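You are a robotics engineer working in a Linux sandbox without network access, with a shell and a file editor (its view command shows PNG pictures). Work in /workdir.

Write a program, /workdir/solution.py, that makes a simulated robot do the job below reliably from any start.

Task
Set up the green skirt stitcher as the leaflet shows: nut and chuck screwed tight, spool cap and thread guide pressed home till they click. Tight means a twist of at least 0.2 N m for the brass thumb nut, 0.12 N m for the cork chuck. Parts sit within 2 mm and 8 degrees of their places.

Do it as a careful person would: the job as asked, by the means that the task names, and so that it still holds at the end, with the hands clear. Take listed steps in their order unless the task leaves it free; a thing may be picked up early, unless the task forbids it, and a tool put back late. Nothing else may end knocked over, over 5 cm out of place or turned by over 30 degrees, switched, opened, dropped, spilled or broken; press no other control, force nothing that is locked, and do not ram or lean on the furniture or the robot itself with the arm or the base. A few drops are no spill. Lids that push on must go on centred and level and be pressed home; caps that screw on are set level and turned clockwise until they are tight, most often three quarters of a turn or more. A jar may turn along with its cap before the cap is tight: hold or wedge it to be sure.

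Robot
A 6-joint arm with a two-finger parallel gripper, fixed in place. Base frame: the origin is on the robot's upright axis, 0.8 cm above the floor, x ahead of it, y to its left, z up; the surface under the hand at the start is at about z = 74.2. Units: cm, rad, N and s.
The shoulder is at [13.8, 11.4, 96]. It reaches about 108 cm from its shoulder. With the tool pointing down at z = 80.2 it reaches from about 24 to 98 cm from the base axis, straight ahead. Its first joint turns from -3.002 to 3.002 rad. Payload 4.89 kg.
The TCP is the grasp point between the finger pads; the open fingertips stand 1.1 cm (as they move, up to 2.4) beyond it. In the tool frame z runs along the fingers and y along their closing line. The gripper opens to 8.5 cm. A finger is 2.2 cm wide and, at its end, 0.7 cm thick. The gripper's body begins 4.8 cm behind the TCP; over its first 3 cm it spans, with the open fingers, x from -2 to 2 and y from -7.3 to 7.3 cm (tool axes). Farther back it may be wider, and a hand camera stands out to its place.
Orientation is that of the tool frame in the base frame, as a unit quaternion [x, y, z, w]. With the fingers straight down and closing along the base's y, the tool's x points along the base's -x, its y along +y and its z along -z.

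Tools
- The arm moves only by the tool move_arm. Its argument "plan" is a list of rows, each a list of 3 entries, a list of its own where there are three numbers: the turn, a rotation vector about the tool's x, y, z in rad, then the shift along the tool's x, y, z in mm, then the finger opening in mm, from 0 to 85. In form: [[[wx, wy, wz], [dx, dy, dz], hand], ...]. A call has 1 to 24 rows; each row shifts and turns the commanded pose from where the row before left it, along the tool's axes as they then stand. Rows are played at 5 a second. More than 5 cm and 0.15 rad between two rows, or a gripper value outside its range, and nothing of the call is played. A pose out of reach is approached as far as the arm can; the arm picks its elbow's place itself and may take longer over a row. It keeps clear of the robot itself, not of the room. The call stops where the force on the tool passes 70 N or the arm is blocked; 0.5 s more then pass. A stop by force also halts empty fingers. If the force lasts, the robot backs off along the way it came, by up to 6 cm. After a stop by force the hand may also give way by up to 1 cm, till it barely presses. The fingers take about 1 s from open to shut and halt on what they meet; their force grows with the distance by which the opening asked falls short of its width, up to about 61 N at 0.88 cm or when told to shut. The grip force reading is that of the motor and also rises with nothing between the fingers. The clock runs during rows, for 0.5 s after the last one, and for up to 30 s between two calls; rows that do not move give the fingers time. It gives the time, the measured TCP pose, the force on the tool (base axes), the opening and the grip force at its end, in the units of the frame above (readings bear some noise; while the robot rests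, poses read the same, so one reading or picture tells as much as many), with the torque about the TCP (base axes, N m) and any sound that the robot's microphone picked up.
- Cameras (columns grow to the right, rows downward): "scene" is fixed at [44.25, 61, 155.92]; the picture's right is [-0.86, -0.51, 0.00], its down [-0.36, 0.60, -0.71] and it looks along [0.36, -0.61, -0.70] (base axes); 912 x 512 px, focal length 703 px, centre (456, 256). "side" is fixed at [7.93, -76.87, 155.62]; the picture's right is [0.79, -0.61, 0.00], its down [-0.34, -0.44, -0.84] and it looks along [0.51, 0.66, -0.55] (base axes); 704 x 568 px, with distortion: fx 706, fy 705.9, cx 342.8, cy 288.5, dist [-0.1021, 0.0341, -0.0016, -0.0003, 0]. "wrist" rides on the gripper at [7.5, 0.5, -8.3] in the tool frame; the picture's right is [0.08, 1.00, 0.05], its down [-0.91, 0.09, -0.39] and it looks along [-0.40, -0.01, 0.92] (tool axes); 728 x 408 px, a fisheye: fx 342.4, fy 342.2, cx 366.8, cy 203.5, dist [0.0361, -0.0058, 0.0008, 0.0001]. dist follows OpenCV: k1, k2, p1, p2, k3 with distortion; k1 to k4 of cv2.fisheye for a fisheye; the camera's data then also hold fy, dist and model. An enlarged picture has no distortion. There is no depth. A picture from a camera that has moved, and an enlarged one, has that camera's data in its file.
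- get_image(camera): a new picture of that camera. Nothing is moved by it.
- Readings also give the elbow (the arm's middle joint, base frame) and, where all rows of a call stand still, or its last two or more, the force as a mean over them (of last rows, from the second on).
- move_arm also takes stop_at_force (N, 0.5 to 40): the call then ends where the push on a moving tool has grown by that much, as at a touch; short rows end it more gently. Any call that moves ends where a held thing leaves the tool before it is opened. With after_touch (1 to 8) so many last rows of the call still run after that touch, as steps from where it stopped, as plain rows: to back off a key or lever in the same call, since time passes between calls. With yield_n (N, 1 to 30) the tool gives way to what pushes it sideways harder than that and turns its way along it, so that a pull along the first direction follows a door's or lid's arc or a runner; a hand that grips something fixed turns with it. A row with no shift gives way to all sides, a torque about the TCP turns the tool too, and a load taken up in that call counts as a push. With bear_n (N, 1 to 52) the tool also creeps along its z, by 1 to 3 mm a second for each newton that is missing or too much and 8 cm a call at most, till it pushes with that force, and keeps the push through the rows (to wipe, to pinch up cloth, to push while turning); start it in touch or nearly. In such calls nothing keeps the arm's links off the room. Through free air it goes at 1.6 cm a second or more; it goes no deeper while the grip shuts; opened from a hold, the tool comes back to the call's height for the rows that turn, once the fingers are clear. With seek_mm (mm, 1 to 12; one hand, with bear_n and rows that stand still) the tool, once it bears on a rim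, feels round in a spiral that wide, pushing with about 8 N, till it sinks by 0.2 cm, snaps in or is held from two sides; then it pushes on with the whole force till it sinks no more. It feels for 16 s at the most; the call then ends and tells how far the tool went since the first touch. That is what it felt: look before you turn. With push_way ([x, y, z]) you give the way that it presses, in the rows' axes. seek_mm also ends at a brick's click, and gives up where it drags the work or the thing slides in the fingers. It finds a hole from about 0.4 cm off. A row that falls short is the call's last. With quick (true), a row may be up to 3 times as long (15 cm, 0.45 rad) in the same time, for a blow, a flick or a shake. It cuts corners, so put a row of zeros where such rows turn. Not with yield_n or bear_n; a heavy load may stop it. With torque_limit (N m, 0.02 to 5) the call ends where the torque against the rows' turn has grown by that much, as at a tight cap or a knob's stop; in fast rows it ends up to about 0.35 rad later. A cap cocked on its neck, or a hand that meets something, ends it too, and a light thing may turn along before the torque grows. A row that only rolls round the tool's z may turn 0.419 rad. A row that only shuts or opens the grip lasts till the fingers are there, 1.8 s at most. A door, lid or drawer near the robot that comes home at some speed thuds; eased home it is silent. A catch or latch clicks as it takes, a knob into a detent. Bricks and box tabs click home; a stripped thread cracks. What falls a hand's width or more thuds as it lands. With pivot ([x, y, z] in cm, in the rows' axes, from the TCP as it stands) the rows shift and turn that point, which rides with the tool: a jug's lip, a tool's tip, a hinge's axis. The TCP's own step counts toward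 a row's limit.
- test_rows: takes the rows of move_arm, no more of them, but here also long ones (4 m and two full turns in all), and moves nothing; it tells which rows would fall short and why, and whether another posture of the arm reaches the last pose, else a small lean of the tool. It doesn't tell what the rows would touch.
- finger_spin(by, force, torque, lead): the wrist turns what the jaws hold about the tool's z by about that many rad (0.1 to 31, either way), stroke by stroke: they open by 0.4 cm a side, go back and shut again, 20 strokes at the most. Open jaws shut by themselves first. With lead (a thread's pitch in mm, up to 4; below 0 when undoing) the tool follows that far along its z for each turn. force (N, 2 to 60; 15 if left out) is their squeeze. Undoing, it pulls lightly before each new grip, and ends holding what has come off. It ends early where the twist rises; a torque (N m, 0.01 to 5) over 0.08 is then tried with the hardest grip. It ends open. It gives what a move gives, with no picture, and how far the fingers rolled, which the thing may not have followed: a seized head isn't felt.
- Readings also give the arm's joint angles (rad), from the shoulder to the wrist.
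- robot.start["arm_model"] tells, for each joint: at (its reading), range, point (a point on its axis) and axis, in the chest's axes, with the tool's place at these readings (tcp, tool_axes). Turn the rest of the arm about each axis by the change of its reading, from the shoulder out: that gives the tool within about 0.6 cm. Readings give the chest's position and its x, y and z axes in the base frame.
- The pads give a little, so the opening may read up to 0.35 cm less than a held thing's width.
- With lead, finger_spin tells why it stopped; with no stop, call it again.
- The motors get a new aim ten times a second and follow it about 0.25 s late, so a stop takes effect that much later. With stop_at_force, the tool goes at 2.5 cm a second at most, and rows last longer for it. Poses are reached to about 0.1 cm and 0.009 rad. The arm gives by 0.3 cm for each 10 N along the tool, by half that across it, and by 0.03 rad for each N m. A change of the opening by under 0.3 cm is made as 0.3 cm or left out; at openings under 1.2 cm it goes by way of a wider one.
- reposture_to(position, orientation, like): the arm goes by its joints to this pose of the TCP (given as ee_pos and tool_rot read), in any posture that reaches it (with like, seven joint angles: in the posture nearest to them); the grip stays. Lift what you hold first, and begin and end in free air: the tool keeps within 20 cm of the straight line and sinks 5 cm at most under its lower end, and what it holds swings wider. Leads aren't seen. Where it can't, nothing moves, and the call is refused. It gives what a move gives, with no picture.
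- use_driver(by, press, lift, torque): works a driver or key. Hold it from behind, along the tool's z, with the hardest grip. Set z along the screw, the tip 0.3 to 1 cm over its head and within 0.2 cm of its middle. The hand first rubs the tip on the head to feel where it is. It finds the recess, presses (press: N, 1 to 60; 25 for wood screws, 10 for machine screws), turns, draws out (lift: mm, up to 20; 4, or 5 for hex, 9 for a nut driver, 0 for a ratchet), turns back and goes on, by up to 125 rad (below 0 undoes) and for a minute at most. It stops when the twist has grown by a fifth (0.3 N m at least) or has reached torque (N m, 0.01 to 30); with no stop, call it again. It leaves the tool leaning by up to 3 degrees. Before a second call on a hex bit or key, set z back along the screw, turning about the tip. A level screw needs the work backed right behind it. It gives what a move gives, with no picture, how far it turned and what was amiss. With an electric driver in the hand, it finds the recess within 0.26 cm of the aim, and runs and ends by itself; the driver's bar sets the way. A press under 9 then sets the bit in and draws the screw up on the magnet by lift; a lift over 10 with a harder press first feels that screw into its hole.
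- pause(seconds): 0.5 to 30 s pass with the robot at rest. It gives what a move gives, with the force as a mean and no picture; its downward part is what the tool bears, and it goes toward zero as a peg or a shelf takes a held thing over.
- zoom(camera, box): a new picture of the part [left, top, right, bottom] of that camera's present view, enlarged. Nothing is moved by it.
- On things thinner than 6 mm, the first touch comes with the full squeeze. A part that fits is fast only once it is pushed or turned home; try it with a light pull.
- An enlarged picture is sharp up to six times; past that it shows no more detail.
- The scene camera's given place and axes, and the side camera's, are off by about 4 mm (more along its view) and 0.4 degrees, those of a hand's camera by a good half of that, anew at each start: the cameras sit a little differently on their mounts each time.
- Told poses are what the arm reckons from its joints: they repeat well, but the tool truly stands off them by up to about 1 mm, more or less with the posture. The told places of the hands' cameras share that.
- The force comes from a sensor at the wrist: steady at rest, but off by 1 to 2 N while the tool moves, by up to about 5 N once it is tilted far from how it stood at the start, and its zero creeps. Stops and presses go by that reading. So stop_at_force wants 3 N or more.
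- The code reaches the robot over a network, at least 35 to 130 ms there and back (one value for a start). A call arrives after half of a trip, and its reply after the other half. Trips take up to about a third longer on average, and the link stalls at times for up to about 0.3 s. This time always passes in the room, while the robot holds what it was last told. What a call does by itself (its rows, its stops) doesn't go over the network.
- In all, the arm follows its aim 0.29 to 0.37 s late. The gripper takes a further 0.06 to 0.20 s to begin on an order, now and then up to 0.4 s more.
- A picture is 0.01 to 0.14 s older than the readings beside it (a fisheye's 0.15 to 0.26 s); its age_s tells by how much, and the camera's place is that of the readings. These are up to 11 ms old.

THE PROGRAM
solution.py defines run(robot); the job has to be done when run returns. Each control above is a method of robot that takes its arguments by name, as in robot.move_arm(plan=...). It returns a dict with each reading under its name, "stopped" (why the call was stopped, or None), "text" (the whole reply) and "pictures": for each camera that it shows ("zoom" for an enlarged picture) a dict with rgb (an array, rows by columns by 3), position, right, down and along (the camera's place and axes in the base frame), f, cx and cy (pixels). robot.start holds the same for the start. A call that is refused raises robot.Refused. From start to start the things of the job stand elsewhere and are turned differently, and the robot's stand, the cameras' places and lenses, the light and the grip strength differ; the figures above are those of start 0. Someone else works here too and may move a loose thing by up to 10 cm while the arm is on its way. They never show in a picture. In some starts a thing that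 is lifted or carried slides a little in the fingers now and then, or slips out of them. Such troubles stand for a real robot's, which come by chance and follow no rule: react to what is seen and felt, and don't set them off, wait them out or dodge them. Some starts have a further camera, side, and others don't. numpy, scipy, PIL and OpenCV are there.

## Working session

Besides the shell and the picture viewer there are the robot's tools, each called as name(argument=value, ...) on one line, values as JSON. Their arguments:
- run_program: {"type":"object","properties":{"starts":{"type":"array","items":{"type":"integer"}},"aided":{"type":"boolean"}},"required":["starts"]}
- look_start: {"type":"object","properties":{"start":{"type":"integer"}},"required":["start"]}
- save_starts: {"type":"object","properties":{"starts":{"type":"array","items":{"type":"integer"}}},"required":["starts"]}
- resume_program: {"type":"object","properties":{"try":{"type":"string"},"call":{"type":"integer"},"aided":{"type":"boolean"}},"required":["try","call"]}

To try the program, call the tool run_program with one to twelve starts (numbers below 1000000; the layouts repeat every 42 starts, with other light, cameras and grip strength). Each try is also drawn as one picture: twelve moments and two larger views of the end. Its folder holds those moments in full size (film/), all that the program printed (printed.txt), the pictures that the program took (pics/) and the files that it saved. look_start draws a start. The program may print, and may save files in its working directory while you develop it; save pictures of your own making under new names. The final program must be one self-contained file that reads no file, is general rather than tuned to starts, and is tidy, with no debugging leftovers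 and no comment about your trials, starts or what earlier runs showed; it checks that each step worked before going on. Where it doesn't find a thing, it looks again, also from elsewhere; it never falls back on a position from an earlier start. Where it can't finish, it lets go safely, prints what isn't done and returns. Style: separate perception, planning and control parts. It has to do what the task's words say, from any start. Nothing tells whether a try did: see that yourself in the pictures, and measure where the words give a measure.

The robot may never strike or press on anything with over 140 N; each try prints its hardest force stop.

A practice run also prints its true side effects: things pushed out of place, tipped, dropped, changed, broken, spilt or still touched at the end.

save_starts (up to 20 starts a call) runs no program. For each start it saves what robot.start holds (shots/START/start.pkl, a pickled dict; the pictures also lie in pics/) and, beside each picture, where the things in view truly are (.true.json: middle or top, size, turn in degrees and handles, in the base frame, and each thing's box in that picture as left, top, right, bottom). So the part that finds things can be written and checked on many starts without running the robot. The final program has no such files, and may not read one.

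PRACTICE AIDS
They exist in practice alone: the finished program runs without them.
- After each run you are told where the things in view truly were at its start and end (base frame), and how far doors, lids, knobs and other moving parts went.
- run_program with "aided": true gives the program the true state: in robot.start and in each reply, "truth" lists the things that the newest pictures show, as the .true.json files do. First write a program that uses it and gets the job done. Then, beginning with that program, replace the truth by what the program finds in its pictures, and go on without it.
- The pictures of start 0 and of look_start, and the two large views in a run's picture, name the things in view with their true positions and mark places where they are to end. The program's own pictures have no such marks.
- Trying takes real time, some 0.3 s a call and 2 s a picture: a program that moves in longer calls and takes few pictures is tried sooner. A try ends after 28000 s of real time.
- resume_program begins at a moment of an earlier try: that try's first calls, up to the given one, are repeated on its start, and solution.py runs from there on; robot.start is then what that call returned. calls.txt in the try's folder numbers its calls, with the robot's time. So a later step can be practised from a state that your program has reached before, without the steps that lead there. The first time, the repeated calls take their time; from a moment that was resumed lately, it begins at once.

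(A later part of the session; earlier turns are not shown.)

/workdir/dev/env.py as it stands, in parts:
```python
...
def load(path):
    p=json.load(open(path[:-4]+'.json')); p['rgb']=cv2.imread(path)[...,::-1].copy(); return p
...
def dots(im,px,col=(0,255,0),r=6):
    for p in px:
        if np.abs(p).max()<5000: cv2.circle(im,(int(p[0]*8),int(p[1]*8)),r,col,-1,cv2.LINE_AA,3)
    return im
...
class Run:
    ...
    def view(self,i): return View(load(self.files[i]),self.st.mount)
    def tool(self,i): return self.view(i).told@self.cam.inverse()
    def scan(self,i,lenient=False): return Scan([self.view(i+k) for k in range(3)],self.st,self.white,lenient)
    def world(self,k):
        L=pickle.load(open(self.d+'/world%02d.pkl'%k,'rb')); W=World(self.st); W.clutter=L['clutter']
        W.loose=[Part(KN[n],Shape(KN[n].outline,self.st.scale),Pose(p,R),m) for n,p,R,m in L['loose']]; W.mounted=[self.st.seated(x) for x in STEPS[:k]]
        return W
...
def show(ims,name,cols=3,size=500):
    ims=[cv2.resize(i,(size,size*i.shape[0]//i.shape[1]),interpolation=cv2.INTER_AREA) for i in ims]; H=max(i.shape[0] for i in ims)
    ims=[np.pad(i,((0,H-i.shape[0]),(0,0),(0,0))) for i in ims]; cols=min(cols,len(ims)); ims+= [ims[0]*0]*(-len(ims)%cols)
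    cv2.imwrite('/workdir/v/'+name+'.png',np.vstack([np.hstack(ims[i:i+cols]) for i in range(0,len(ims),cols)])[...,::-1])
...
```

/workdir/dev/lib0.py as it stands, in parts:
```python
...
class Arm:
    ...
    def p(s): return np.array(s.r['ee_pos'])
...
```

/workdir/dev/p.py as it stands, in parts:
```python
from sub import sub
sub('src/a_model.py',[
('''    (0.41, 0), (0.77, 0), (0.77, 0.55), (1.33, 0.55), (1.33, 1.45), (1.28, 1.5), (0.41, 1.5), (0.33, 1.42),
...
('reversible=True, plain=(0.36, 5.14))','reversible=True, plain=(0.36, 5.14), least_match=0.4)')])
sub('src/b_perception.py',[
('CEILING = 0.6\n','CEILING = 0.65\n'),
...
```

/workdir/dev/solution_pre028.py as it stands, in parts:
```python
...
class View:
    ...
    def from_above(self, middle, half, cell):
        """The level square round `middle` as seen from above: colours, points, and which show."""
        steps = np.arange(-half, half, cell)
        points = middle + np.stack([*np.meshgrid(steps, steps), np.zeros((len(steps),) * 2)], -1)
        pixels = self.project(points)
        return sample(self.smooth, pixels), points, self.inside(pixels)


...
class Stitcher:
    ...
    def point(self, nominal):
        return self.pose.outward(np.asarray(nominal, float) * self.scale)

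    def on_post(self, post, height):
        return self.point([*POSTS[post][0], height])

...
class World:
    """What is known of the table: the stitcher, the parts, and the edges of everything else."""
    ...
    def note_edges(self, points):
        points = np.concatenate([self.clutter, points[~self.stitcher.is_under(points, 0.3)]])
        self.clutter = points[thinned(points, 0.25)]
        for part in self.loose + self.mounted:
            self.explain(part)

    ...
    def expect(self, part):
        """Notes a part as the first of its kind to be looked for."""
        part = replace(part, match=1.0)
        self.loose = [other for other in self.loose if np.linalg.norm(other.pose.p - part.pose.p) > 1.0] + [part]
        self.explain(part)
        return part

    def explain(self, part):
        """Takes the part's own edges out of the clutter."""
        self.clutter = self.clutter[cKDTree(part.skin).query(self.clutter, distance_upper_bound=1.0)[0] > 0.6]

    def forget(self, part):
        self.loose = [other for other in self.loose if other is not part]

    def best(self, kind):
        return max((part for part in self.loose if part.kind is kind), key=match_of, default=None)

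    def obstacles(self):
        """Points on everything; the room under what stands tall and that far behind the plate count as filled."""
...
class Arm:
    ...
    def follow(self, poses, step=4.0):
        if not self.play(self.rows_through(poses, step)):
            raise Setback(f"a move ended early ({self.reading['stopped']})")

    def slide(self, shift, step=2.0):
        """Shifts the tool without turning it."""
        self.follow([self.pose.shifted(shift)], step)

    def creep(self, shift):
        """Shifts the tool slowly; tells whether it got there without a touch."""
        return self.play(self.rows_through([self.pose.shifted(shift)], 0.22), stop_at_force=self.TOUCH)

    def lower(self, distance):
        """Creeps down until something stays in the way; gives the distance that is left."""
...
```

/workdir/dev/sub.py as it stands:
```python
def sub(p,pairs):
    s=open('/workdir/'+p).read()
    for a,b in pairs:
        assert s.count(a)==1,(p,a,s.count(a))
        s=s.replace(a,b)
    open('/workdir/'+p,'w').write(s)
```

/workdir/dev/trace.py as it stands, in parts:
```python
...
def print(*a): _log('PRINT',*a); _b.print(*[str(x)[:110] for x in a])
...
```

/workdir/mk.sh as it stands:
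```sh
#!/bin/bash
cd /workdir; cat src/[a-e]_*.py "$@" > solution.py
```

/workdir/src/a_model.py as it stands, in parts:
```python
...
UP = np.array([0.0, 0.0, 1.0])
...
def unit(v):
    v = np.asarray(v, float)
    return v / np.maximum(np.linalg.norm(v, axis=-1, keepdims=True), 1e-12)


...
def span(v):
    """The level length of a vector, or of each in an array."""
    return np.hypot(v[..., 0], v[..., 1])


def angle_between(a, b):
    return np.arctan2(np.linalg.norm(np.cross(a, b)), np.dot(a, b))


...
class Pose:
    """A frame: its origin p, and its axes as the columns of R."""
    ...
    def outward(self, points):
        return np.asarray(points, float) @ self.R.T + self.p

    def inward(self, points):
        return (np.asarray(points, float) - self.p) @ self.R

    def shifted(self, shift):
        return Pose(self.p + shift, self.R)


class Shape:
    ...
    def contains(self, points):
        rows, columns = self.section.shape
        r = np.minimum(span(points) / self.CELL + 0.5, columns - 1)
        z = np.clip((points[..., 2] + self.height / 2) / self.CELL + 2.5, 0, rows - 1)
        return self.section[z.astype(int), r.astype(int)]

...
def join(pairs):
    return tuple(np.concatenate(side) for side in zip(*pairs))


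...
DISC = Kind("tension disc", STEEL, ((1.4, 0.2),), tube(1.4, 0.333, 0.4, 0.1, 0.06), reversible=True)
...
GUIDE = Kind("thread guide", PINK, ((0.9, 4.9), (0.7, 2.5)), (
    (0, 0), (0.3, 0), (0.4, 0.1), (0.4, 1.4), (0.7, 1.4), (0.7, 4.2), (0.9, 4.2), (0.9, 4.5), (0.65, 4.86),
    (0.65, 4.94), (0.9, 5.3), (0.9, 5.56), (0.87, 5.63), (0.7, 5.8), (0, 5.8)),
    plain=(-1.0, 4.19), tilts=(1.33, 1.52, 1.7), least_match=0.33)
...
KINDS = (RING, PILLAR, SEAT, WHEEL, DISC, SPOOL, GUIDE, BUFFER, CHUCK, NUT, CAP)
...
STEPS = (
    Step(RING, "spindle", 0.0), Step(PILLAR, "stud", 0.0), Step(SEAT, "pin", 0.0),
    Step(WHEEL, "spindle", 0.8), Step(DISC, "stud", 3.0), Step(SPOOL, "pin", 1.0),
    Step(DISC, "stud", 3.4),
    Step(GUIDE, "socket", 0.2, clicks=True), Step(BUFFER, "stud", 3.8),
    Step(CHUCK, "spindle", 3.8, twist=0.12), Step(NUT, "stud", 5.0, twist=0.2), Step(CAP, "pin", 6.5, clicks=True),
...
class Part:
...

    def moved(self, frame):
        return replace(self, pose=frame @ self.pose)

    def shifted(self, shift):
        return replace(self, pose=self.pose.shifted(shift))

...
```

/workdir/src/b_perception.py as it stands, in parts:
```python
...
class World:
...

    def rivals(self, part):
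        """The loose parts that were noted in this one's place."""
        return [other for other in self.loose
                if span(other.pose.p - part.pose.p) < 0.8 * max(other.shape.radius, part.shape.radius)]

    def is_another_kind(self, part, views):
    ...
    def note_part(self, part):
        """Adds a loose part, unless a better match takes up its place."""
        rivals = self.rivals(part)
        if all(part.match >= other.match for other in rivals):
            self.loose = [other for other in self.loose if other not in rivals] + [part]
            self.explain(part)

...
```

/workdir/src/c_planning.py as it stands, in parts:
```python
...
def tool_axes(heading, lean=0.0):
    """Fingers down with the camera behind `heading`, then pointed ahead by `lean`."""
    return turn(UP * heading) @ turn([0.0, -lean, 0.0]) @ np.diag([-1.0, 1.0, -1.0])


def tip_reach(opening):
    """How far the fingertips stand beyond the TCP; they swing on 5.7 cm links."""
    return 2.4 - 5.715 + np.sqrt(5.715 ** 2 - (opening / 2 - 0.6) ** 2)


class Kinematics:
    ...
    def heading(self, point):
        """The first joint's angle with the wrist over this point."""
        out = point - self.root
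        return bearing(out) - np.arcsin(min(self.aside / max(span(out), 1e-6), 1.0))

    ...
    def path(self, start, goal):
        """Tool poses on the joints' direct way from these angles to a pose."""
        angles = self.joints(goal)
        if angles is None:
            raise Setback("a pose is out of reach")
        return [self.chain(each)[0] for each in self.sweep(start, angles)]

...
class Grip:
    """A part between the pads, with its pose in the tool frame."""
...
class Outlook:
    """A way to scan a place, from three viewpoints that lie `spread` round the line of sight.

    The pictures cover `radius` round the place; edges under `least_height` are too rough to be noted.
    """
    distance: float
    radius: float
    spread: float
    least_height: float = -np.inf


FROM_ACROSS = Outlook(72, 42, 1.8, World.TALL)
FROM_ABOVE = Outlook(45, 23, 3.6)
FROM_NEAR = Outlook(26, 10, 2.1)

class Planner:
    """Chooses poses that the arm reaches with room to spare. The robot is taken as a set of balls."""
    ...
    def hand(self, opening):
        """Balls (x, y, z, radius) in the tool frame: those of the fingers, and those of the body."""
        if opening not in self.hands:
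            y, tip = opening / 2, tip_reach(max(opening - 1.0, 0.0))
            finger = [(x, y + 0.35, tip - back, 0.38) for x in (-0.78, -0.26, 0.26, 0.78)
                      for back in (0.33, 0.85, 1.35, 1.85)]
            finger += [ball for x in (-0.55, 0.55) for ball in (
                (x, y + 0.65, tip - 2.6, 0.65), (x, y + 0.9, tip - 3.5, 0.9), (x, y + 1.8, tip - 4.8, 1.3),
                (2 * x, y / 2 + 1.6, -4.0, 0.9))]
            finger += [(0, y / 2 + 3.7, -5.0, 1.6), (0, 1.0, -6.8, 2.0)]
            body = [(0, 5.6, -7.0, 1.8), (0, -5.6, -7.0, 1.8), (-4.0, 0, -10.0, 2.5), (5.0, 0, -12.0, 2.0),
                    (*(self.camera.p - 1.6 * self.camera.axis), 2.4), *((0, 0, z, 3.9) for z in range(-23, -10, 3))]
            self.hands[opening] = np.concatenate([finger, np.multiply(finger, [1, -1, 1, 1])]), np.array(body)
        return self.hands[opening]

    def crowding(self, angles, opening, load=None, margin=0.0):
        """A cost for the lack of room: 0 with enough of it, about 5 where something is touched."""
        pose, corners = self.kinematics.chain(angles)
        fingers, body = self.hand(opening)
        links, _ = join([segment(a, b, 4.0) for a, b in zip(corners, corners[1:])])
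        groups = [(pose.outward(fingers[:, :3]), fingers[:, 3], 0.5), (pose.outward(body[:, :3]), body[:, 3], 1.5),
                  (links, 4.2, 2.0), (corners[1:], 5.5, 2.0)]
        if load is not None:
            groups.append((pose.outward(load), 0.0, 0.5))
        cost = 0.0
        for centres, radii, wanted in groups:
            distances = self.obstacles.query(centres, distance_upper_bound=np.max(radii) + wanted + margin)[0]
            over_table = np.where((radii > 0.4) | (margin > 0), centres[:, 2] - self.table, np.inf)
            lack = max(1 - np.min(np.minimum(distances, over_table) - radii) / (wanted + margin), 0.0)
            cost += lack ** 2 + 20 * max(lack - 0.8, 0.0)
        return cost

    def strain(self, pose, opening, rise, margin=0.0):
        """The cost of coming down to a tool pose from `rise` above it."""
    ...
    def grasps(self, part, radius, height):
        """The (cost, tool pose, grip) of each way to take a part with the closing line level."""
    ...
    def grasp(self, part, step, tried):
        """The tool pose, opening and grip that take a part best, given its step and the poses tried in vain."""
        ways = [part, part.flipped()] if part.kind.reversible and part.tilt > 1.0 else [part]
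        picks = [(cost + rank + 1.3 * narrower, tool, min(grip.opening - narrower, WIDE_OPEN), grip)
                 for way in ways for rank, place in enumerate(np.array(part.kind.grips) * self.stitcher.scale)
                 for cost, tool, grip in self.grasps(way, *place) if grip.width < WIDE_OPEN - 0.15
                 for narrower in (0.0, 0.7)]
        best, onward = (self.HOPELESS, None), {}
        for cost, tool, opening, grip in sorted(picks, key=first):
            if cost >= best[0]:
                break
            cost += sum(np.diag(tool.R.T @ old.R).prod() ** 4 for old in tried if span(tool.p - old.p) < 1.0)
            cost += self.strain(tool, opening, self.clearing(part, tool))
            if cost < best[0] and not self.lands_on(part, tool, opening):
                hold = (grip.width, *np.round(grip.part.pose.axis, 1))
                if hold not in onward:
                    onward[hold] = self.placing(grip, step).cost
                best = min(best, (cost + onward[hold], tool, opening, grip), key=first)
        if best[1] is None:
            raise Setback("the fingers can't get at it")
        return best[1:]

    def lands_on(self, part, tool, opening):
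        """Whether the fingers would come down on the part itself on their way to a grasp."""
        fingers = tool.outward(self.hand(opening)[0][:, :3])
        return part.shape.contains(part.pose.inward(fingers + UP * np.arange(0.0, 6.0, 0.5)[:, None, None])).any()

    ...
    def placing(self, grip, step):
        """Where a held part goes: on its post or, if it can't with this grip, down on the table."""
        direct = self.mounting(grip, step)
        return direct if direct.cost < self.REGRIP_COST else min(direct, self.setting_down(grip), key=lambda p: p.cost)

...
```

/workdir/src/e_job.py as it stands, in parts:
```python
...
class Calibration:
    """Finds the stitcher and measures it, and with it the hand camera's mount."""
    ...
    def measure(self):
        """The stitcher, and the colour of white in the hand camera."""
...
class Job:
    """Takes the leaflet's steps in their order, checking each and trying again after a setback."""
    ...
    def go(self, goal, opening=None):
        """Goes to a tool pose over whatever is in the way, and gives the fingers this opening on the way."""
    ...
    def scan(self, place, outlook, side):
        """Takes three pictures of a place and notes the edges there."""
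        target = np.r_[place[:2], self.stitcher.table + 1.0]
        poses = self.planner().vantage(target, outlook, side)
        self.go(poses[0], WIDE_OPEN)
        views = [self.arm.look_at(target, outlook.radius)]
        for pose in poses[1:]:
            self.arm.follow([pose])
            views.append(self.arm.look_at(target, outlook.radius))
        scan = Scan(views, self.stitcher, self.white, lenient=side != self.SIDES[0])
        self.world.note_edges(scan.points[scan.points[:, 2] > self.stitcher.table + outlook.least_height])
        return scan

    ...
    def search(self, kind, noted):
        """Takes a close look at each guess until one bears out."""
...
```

View /workdir/v/g29.png

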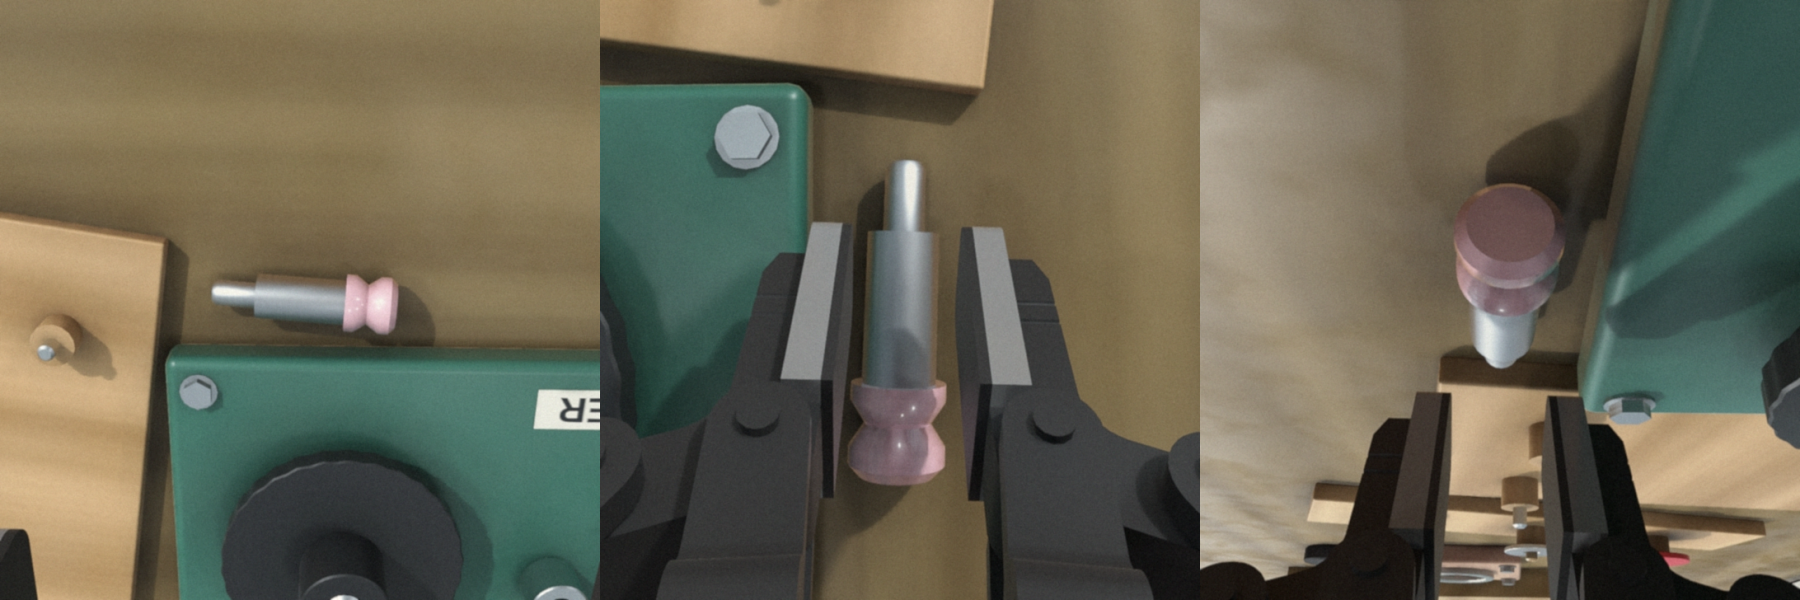

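```bash
cd /workdir && cat > dev/fingerprobe.py <<'E'


def run(robot):
    job = Job(robot); arm = job.arm
    st, _ = Calibration(arm, job.kinematics).measure(); job.stitcher = st; job.world = World(st)
    top = st.on_post("pin", 7.25); R = tool_axes(job.kinematics.heading(top))
    for x in (0.0, 1.0):
        out = []
        for t in (0.6, 0.75, 0.85, 1.0, 1.15, 1.3, 1.5, 1.8, 2.2):
            pose = Pose(top + R[:, 1] * (1.0 + t + 0.4 * st.scale) + R[:, 0] * x + UP * (tip_reach(2.0) + 0.6), R)
            if not out: job.go(pose.shifted(UP * 2), 2.0)
            arm.follow([pose], 1.0); arm.creep(pose.p - arm.pose.p)
            tt = (arm.pose.p - top) @ R[:, 1] - arm.width / 2 - 0.4 * st.scale
            arm.lower(5.0)
            out.append("%.2f:%.2f" % (tt, top[2] - (arm.pose.p[2] - tip_reach(2.0))))
            arm.slide(UP * (pose.p[2] - arm.pose.p[2]))
        print("pin x", x, " ".join(out))
    edge = st.point([4.0, -6.25, 0.0]); R = tool_axes(st.values[3] + np.pi); out = []
    for t in (0.6, 0.75, 0.85, 1.0, 1.15):
        pose = Pose(edge + R[:, 1] * (1.0 + t) + UP * (tip_reach(2.0) + 0.6), R)
        if not out: job.go(pose.shifted(UP * 2), 2.0)
        arm.follow([pose], 1.0); arm.creep(pose.p - arm.pose.p)
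        tt = (arm.pose.p - edge) @ R[:, 1] - arm.width / 2
        arm.lower(2.6)
        out.append("%.2f:%.2f" % (tt, edge[2] - (arm.pose.p[2] - tip_reach(2.0))))
        arm.slide(UP * (pose.p[2] - arm.pose.p[2]))
    print("edge", " ".join(out), st.scale)
    arm.slide(UP * 10)
E
./mk.sh dev/fingerprobe.py
```

```text
(no output)
```

run_program(starts=[29], aided=true)

```text
start 29: the program ran to its end; ended at 265 s after 165 calls; force stops 0; side effects: none; picture: runs/032_start29/film.png
truly, at the start (base frame, cm): spool seat middle [53.1, 26.6, 76.4], turned -70.0 degrees; thread spool middle [77.7, 61.6, 78.7], turned -167.0 degrees; brass pillar middle [76.5, 41.5, 77.4], turned 7.0 degrees; tension disc middle [65.1, 15.9, 77.9], turned 99.0 degrees; tension disc middle [65.4, 9.1, 77.9], turned -79.0 degrees; tension buffer middle [43.4, 19.5, 76.5], turned -53.0 degrees; bronze ring middle [41.6, 47.8, 76.3], turned 138.0 degrees; hand wheel middle [69.0, 57.4, 77.4], turned -48.0 degrees; spool cap middle [58.0, 38.8, 76.6], turned -134.0 degrees; brass thumb nut middle [81.4, 43.0, 76.6], turned -56.0 degrees; thread guide middle [62.2, 23.7, 76.7], turned -159.0 degrees; cork chuck middle [79.0, 36.0, 77.3], turned -21.0 degrees; parts board middle [73.2, 12.8, 77.2], turned -87.0 degrees
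truly, at the end (base frame, cm): spool seat middle [53.1, 26.6, 76.4], turned -70.0 degrees; thread spool middle [77.7, 61.6, 78.7], turned -167.0 degrees; brass pillar middle [76.5, 41.5, 77.4], turned 7.0 degrees; tension disc middle [65.1, 15.9, 77.9], turned 99.0 degrees; tension disc middle [65.4, 9.1, 77.9], turned -79.0 degrees; tension buffer middle [43.4, 19.5, 76.5], turned -53.0 degrees; bronze ring middle [41.6, 47.8, 76.3], turned 138.0 degrees; hand wheel middle [69.0, 57.4, 77.4], turned -48.0 degrees; spool cap middle [58.0, 38.8, 76.6], turned -134.0 degrees; brass thumb nut middle [81.4, 43.0, 76.6], turned -56.0 degrees; thread guide middle [62.2, 23.7, 76.7], turned -159.0 degrees; cork chuck middle [79.0, 36.0, 77.3], turned -21.0 degrees; parts board middle [73.2, 12.8, 77.2], turned -87.0 degrees; yellow disc middle [60.8, -0.1, 77.8], turned 83.0 degrees; steel washer middle [68.0, -1.1, 77.8], turned 83.0 degrees; peg board middle [68.7, -1.2, 77.1], turned -97.0 degrees
pin x 0.0 0.58:0.43 0.77:0.44 0.87:0.46 0.99:0.49 1.10:3.02 1.24:3.51 1.50:3.76 1.71:3.94 2.20:4.20
pin x 1.0 0.66:0.59 0.69:0.52 0.80:0.62 1.07:1.01 1.11:2.99 1.29:3.82 1.55:3.86 1.81:4.05 2.26:4.26
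edge 0.58:0.58 0.76:0.59 0.82:0.58 0.91:0.62 1.12:1.01 1.0620036710794445
```

```bash
cd /workdir/dev && export OMP_NUM_THREADS=1 && grep -n "back in\|radii > 0\|for old in tried" ../src/c_planning.py; python - <<'E'
from sub import sub
sub('src/c_planning.py',[('''            finger = [(x, y + 0.35, tip - back, 0.38) for x in (-0.78, -0.26, 0.26, 0.78)
                      for back in (0.33, 0.85, 1.35, 1.85)]
            finger += [ball for x in (-0.55, 0.55) for ball in (
                (x, y + 0.65, tip - 2.6, 0.65), (x, y + 0.9, tip - 3.5, 0.9), (x, y + 1.8, tip - 4.8, 1.3),
                (2 * x, y / 2 + 1.6, -4.0, 0.9))]
''','''            finger = [(x, y + 0.35, tip - 0.33, 0.38) for x in (-0.78, -0.26, 0.26, 0.78)]
            finger += [(x, y + 0.55, tip - back, 0.58) for x in (-0.58, 0.0, 0.58) for back in (0.9, 1.5, 2.1, 2.7)]
            finger += [ball for x in (-0.55, 0.55) for ball in (
                (x, y + 0.9, tip - 3.7, 0.9), (x, y + 1.8, tip - 4.8, 1.3), (2 * x, y / 2 + 1.6, -4.0, 0.9))]
'''),('(radii > 0.4)','(radii > 0.6)'),
('cost += sum(np.diag(','cost += 3 * sum(np.diag(')])
E
cat > t21.py <<'E'
from env import *
import time
np.set_printoptions(precision=2)
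def case(n,s,k,kind,p,ax=UP,tries=3):
    R=Run(n,s); tried=[]
    for i in range(tries):
        W=R.world(k); part=R.part(kind,p,unit(ax)); b=W.best(kind)
        if b: W.forget(b)
        part=W.expect(part); P=Planner(R.kin,R.cam,W)
        t=time.time(); tool,op,grip=P.grasp(part,STEPS[k],tried); tried.append(tool); c=P.strain(tool,op,3); W.forget(part); P=Planner(R.kin,R.cam,W); pl=P.placing(grip,STEPS[k])
        h=grip.part.moved(pl.tool)
        print(kind.name,'tilt %.0f'%np.degrees(part.tilt),"op %.2f w %.2f strain %.1f"%(op,grip.width,c),tool.axis,grip.part.pose.p,'->',pl.on_post,'cost %.2f tilt %.0f'%(pl.cost,np.degrees(h.tilt)),'low %.2f'%(h.lowest-R.st.table),h.pose.p,h.pose.axis,'%.1fs'%(time.time()-t))
if __name__=='__main__':
    case(31,29,7,GUIDE,[62.19,23.72,76.6],[-.14,.99,.07])
    case(22,48,4,DISC,[60.85,34.01,75.69])
    case(22,61,6,DISC,[76.61,14.57,74.55])
E
python t21.py; ls ../shots | tr '\n' ' '
```

```text
160:                      for back in (0.33, 0.85, 1.35, 1.85)]
182:            over_table = np.where((radii > 0.4) | (margin > 0), centres[:, 2] - self.table, np.inf)
286:            cost += sum(np.diag(tool.R.T @ old.R).prod() ** 4 for old in tried if span(tool.p - old.p) < 1.0)
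thread guide tilt 86 op 1.88 w 1.48 strain 11.6 [ 0.32 -0.75 -0.58] [-0.77  0.    1.76] -> True cost 0.53 tilt 0 low 2.11 [70.99 34.87 81.02] [0. 0. 1.] 5.2s
thread guide tilt 86 op 1.88 w 1.48 strain 8.0 [ 0.02  0.2  -0.98] [-0.97  0.    2.17] -> False cost 6.66 tilt 90 low -0.01 [39.89 61.04 76.79] [0.71 0.71 0.  ] 5.2s
thread guide tilt 86 op 1.88 w 1.48 strain 12.5 [-0.07 -0.56 -0.83] [-1.43  0.    1.4 ] -> True cost 1.43 tilt 0 low 2.11 [70.99 34.87 81.02] [-0. -0.  1.] 3.6s
tension disc tilt 0 op 3.71 w 2.61 strain 11.6 [-0.03  0.39 -0.92] [ 0.73 -0.    2.08] -> True cost 0.32 tilt 0 low 4.48 [60.83 41.58 78.68] [-0. -0.  1.] 2.6s
tension disc tilt 0 op 3.71 w 2.61 strain 12.0 [ 0.13 -0.37 -0.92] [-0.73  0.    2.08] -> True cost 0.32 tilt 0 low 4.48 [60.83 41.58 78.68] [0. 0. 1.] 2.9s
tension disc tilt 0 op 3.71 w 2.61 strain 12.6 [ 0.18 -0.08 -0.98] [-0.51  0.    2.27] -> True cost 0.14 tilt 0 low 4.48 [60.83 41.58 78.68] [0. 0. 1.] 2.6s
tension disc tilt 0 op 3.84 w 2.74 strain 4.3 [ 0.33  0.2  -0.92] [-1.05  0.    1.93] -> True cost 0.32 tilt 0 low 5.09 [69.34 22.83 79.64] [0. 0. 1.] 2.0s
tension disc tilt 0 op 3.84 w 2.74 strain 4.3 [ 0.33  0.2  -0.92] [-1.05  0.    1.93] -> True cost 0.32 tilt 0 low 5.09 [69.34 22.83 79.64] [0. 0. 1.] 2.3s
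tension disc tilt 0 op 3.14 w 2.74 strain 5.6 [-0.48 -0.29 -0.83] [-0.35  0.    2.38] -> True cost 0.62 tilt 0 low 5.09 [69.34 22.83 79.64] [-0.  0.  1.] 2.2s
0 1 10 100 101 102 103 11 12 13 14 15 16 17 18 19 2 3 4 42 43 44 45 46 47 48 49 5 50 51 52 53 54 55 56 57 58 59 6 60 61 7 8 84 85 86 87 88 89 9 90 91 92 93 94 95 96 97 98 99 
```

```bash
cd /workdir/dev && export OMP_NUM_THREADS=1 && python - <<'E'
from env import *
np.set_printoptions(precision=2)
R=Run(31,29); W=R.world(7); part=R.part(GUIDE,[62.19,23.72,76.6],unit([-.14,.99,.07])); W.forget(W.best(GUIDE)); part=W.expect(part); P=Planner(R.kin,R.cam,W)
out=[]
for c,tool,grip in P.grasps(part,.9,4.9):
    if grip.width>5 and c<6:
        f,b=P.hand(grip.opening); df=P.obstacles.query(tool.outward(f[:,:3]))[0]-f[:,3]
        out.append((round(c+P.strain(tool,grip.opening,3),2),round(c,2),P.lands_on(part,tool,grip.opening),P.placing(grip,STEPS[7]).cost,grip.part.pose.axis,round(df.min(),2),f[df.argmin()], P.obstacles.data[P.obstacles.query(tool.outward(f[df.argmin(),:3]))[1]]))
for o in sorted(out,key=first)[:6]: print(*o)
print(P.free_spots, R.st.table)
E
```

```text
25.56 3.0 False 6.637508023661075 [-0.  1.  0.] -0.39 [-0.58  4.17  0.91  0.58] [62.47 27.97 77.02]
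26.04 1.21 False 6.637509770684616 [-0.  1.  0.] -0.43 [-0.58  4.17  0.31  0.58] [61.91 27.76 77.47]
26.12 3.77 False 6.637507688836094 [-0.  1.  0.] -0.38 [0.   4.17 0.91 0.58] [62.14 28.   77.37]
26.77 1.65 False 6.6375105321650505 [-0.  1.  0.] -0.44 [-0.58  4.17  0.31  0.58] [61.44 27.75 77.39]
27.44 1.65 False 6.6375075545804245 [-0.  1.  0.] -0.45 [0.58 4.17 0.31 0.58] [61.67 27.76 77.47]
27.56 1.09 False 6.63750902074638 [-0.  1.  0.] -0.47 [0.   4.17 0.31 0.58] [61.67 27.76 77.47]
[(np.float64(0.03743609562417335), array([39.89, 61.04, 75.84])), (np.float64(0.05729449113109026), array([41.96, 61.44, 75.84])), (np.float64(0.07469994132188858), array([46.35, 38.56, 75.84])), (np.float64(0.08166476308568509), array([49.  , 58.47, 75.84]))] 75.84131996342822
```

```bash
cd /workdir/dev && export OMP_NUM_THREADS=1 && cat > t22.py <<'E'
from env import *
import re
def firstpic(R,k):
    L=open(R.d+'/log.txt').read().split('> take ')[k+1]
    i=int(re.search(r'\. pic (\d+)',L).group(1)); m=re.search(r'< locate \(<\w+ \[(.*?)\] ax\[(.*?)\]',L)
    return i,np.array(m.group(1).split(),float),np.array(m.group(2).split(),float)
ims=[]
for s,k in [(29,7),(29,4),(31,7),(31,10),(30,1),(4200,7),(27,1),(21004,8),(25205,7),(26,7),(8401,6),(12602,7)]:
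    R=Run(31,s); W=R.world(k); i,p,ax=firstpic(R,k); sc=R.scan(i); part=R.part(STEPS[k].kind,p,ax); W.explain(part); old=W.clutter
    W.clutter=np.zeros((0,3)); W.note_edges(sc.points); W.explain(part); new=W.clutter
    v=R.view(i); mid=np.r_[p[:2],R.st.table+1.0]; col,_,_=v.from_above(mid,8,0.032); im=np.uint8(col).copy()
    for P,c in ((old,(255,0,0)),(new,(0,255,255))):
        P=P[P[:,2]>R.st.table+.3]; dots(im,(P[:,:2]-mid[:2]+8)/0.032,c,14)
    ims.append(im)
show(ims,'ghost',cols=4,size=450)
E
python t22.py
```

```text
(no output)
```

View /workdir/v/ghost.png

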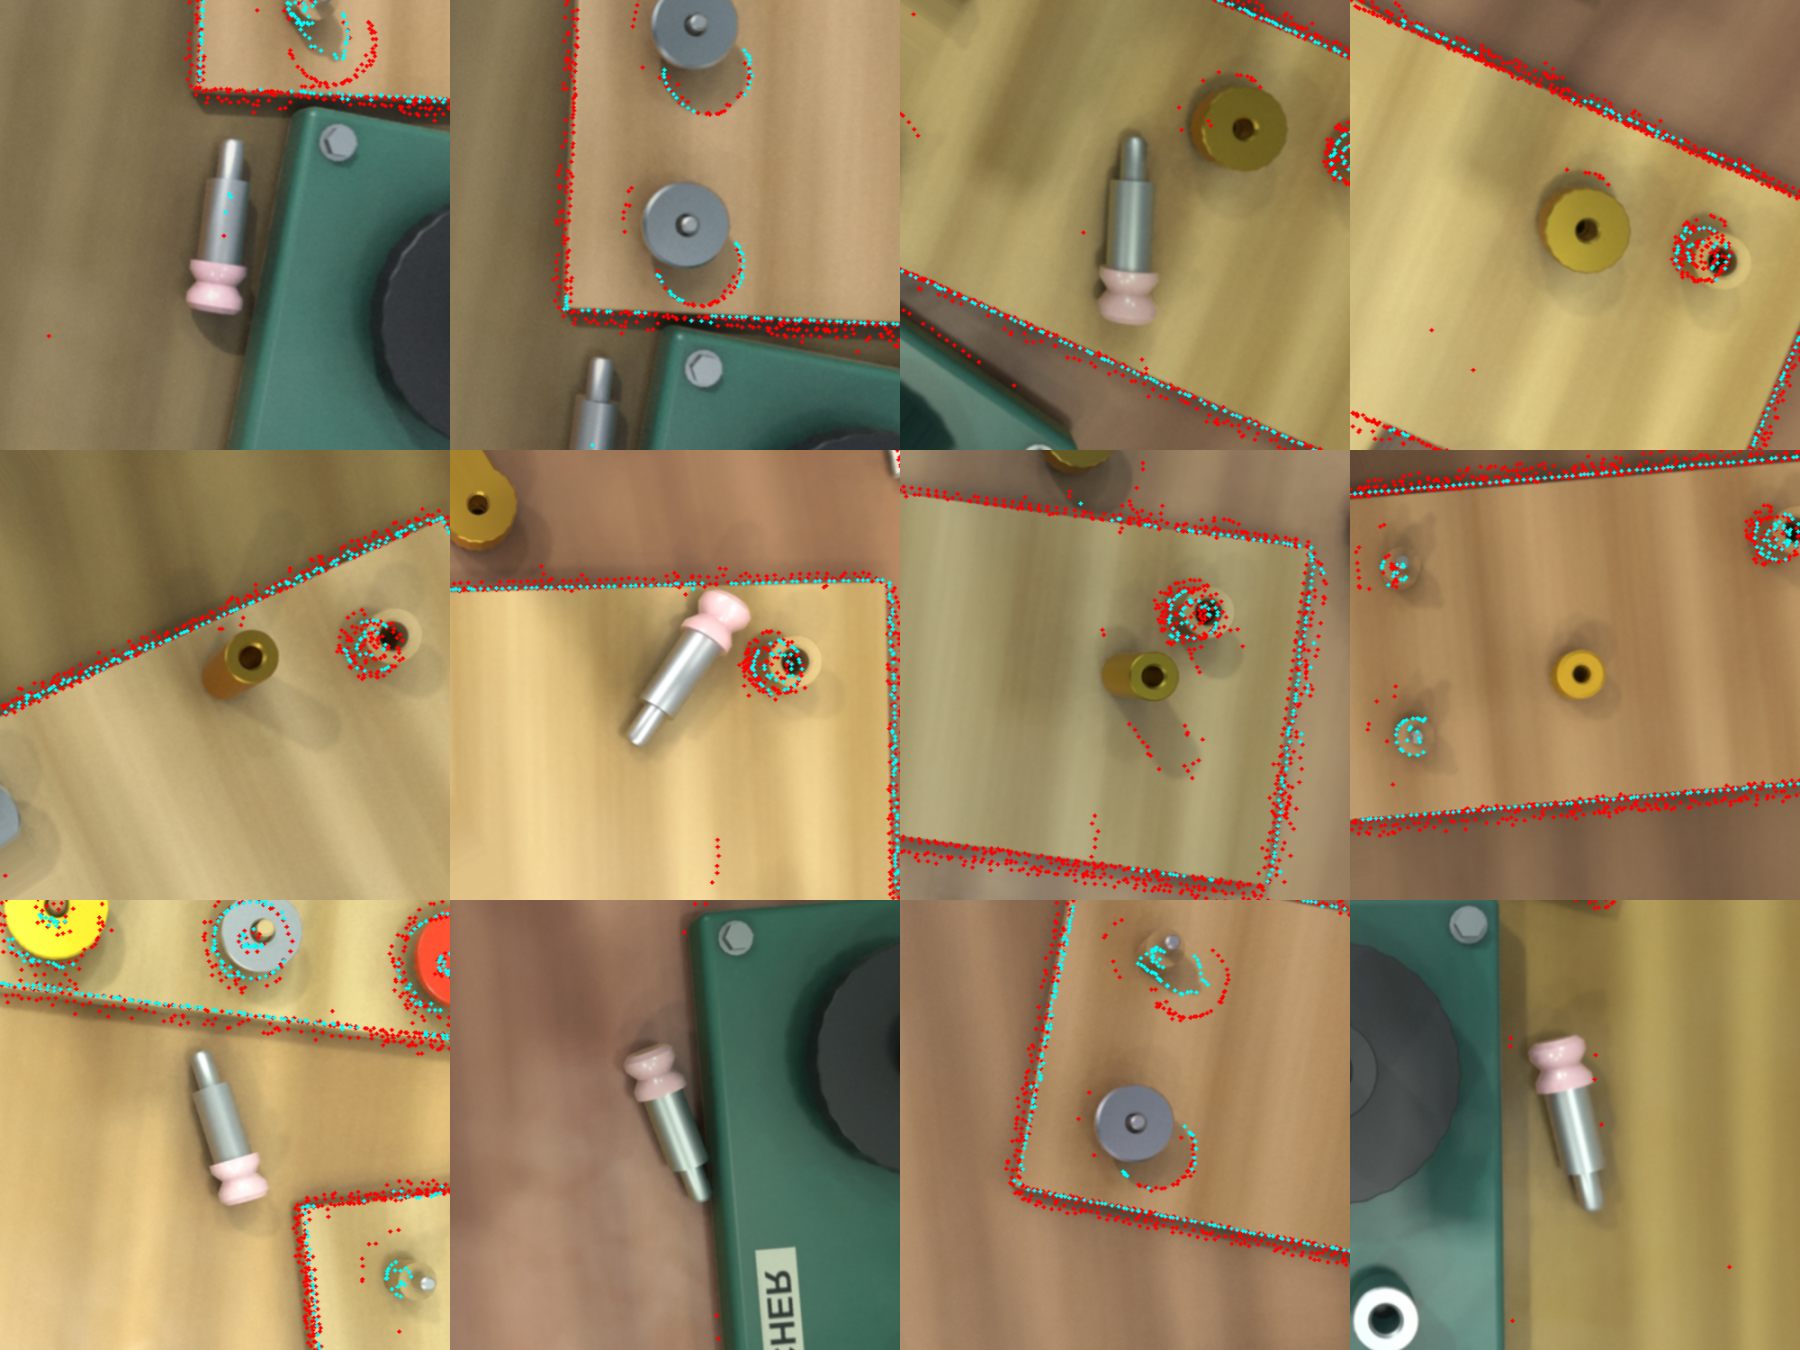

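```bash
cd /workdir/dev && export OMP_NUM_THREADS=1 && python - <<'E'
from env import *
np.set_printoptions(precision=2)
R=Run(31,29); W=R.world(7)
for p in W.loose: print(p.kind.name,p.pose.p,p.pose.axis,round(p.match,2))
import re
for n,S in ((28,(22,23,24,25)),(31,(26,27,28,29,30,31,4200,8401,12602,16803,21004,25205))):
  for s in S:
    W=Run(n,s).world(0); extra=[]
    for k in KINDS:
        ps=sorted([p for p in W.loose if p.kind is k],key=match_of)[::-1]; m=2 if k is DISC else 1
        if len(ps)<m: extra.append('MISSING '+k.name)
        for p in ps[m:]:
            q=min((o for o in W.loose if o is not p),key=lambda o:span(o.pose.p-p.pose.p))
            extra.append('%s m%.2f/%.2f near %s %.1f'%(k.name.split()[-1],p.match,ps[m-1].match,q.kind.name.split()[-1],span(q.pose.p-p.pose.p)))
    print(s,extra)
E
grep "note_part <guide" ../runs/031_start29/log.txt
```

```text
cork chuck [78.86 36.   77.3 ] [ 0.   -0.01  1.  ] 0.64
spool cap [57.84 38.82 76.75] [-0.01  0.02  1.  ] 0.73
thread guide [62.16 23.7  76.66] [-0.16  0.98  0.1 ] 0.62
thread guide [61.8  27.95 76.72] [ 0.   -1.    0.09] 0.33
tension buffer [43.38 19.45 76.58] [0.03 0.04 1.  ] 0.6
brass thumb nut [81.36 43.   76.64] [ 0.   -0.04  1.  ] 0.71
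22 ['guide m0.40/0.61 near buffer 10.6']
23 []
24 []
25 []
26 ['guide m0.34/0.59 near disc 6.0']
27 []
28 ['seat m0.68/0.82 near disc 26.3']
29 ['guide m0.33/0.62 near guide 4.3']
30 []
31 ['disc m0.60/0.67 near buffer 8.5']
4200 []
8401 []
12602 ['ring m0.47/0.73 near disc 11.7', 'buffer m0.48/0.60 near pillar 9.9']
16803 ['disc m0.65/0.72 near disc 13.6']
21004 []
25205 []
 314   = note_part <guide [62.06 23.77 76.83] ax[-0.14  0.99  0.05] m0.35> -> None
 368   = note_part <guide [62.16 23.7  76.66] ax[-0.16  0.98  0.1 ] m0.62> -> None
 368   = note_part <guide [61.8  27.95 76.72] ax[ 0.   -1.    0.09] m0.33> -> None
```

```bash
cd /workdir/dev && export OMP_NUM_THREADS=1 && python - <<'E'
from sub import sub
sub('src/a_model.py',[('''    def moved(self, frame):
''','''    def overlaps(self, other):
        """Whether the two can't both lie where they seem to."""
        return (span(other.pose.p - self.pose.p) < 0.8 * max(other.shape.radius, self.shape.radius)
                or self.shape.contains(self.pose.inward(other.skin)).mean() > 0.04)

    def moved(self, frame):
''')])
sub('src/b_perception.py',[('''        return [other for other in self.loose
                if span(other.pose.p - part.pose.p) < 0.8 * max(other.shape.radius, part.shape.radius)]
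''','''        return list(filter(part.overlaps, self.loose))
'''),
('''    def rivals(self, part):
''','''    def forget_edges(self, place, radius):
        self.clutter = self.clutter[np.linalg.norm(self.clutter - place, axis=1) >= radius]

    def rivals(self, part):
''')])
sub('src/c_planning.py',[('''    The pictures cover `radius` round the place; edges under `least_height` are too rough to be noted.
''','''    The pictures cover `radius` round the place. Their edges replace the older ones within `renews`
    of it; those under `least_height` are too rough to be noted.
'''),('''    least_height: float = -np.inf
''','''    renews: float = 0.0
    least_height: float = -np.inf
'''),('Outlook(72, 42, 1.8, World.TALL)','Outlook(72, 42, 1.8, least_height=World.TALL)'),('Outlook(26, 10, 2.1)','Outlook(26, 10, 2.1, renews=5.5)')])
sub('src/e_job.py',[('''        self.world.note_edges(scan.points[''','''        self.world.forget_edges(target, outlook.renews)
        self.world.note_edges(scan.points[''')])
E
cat > t23.py <<'E'
from env import *
import re,time
np.set_printoptions(precision=2)
def info(R,k):
    L=open(R.d+'/log.txt').read().split('> take ')[k+1]
    i=int(re.search(r'\. pic (\d+)',L).group(1)); m=re.search(r'< locate \(<\w+ \[(.*?)\] ax\[(.*?)\]',L)
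    g=re.search(r'= grasp.*?z\[(.*?)\].*?\), ([\d.]+), Grip.* w([\d.]+)',L); low=re.search(r'> lower.*?< lower ([\d.-]+)',L,re.S)
    return i,np.array(m.group(1).split(),float),np.array(m.group(2).split(),float),'was op%s w%s stops%d left%s'%(g.group(2),g.group(3),low.group(0).count('stopped'),low.group(1))
def plan(n,s,k):
    R=Run(n,s); W=R.world(k); L=W.loose; W.loose=[]
    for p in L: W.note_part(p)
    i,p,ax,was=info(R,k); f='/workdir/v/sc_%d_%d_%d.npy'%(n,s,k)
    if not os.path.exists(f): np.save(f,R.scan(i).points)
    kind=STEPS[k].kind; part=R.part(kind,p,ax); W.forget(W.best(kind)); W.forget_edges(np.r_[p[:2],R.st.table+1],5.5); W.note_edges(np.load(f))
    part=W.expect(part); P=Planner(R.kin,R.cam,W)
    tool,op,grip=P.grasp(part,STEPS[k],[]); c=P.strain(tool,op,3); W.forget(part); P=Planner(R.kin,R.cam,W); pl=P.placing(grip,STEPS[k])
    print(s,kind.name,was,"| op %.2f w %.2f strain %.1f lean %.2f"%(op,grip.width,c,angle_between(tool.axis,-UP)),'->',pl.on_post,'cost %.2f'%pl.cost,flush=True)
if __name__=='__main__':
  for n,S in ((28,(22,23,24,25)),(31,(26,27,28,29,30,31,4200,8401,12602,16803,21004,25205))):
    for s in S: plan(n,s,7)
E
python t23.py
```

```text
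22 thread guide was op2.39 w1.29 stops0 left0.00 | op 2.39 w 1.29 strain 0.0 lean 0.78 -> True cost 0.42
23 thread guide was op3.01 w1.91 stops0 left0.00 | op 3.01 w 1.91 strain 0.1 lean 0.78 -> True cost 0.88
24 thread guide was op2.85 w1.75 stops0 left0.00 | op 2.85 w 1.75 strain 0.0 lean 0.78 -> True cost 0.88
25 thread guide was op3.04 w1.94 stops0 left0.00 | op 3.04 w 1.94 strain 0.0 lean 0.95 -> True cost 0.52
26 thread guide was op2.19 w1.79 stops0 left0.00 | op 2.19 w 1.79 strain 1.6 lean 0.95 -> True cost 0.53
27 thread guide was op2.88 w1.78 stops0 left0.00 | op 2.88 w 1.78 strain 0.0 lean 0.78 -> True cost 0.86
28 thread guide was op2.78 w1.68 stops0 left0.00 | op 2.78 w 1.68 strain 0.6 lean 0.60 -> True cost 1.29
29 thread guide was op1.88 w1.48 stops2 left0.85 | op 7.24 w 6.14 strain 0.0 lean 0.00 -> False cost 6.64
30 thread guide was op3.01 w1.91 stops0 left0.00 | op 3.01 w 1.91 strain 0.0 lean 0.60 -> True cost 1.27
31 thread guide was op3.03 w1.93 stops0 left0.00 | op 3.03 w 1.93 strain 0.0 lean 0.78 -> True cost 0.84
4200 thread guide was op2.51 w1.41 stops0 left0.00 | op 2.51 w 1.41 strain 0.3 lean 0.60 -> True cost 1.31
8401 thread guide was op2.84 w1.74 stops0 left0.00 | op 2.84 w 1.74 strain 0.0 lean 0.00 -> False cost 6.61
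12602 thread guide was op2.61 w1.51 stops0 left0.00 | op 2.61 w 1.51 strain 0.4 lean 0.60 -> True cost 1.37
16803 thread guide was op2.54 w1.44 stops0 left0.00 | op 2.96 w 1.86 strain 0.6 lean 0.60 -> True cost 1.29
21004 thread guide was op2.77 w1.67 stops0 left0.00 | op 2.77 w 1.67 strain 0.1 lean 0.95 -> True cost 0.55
25205 thread guide was op2.82 w1.72 stops0 left0.00 | op 2.82 w 1.72 strain 0.0 lean 0.95 -> True cost 0.55
```

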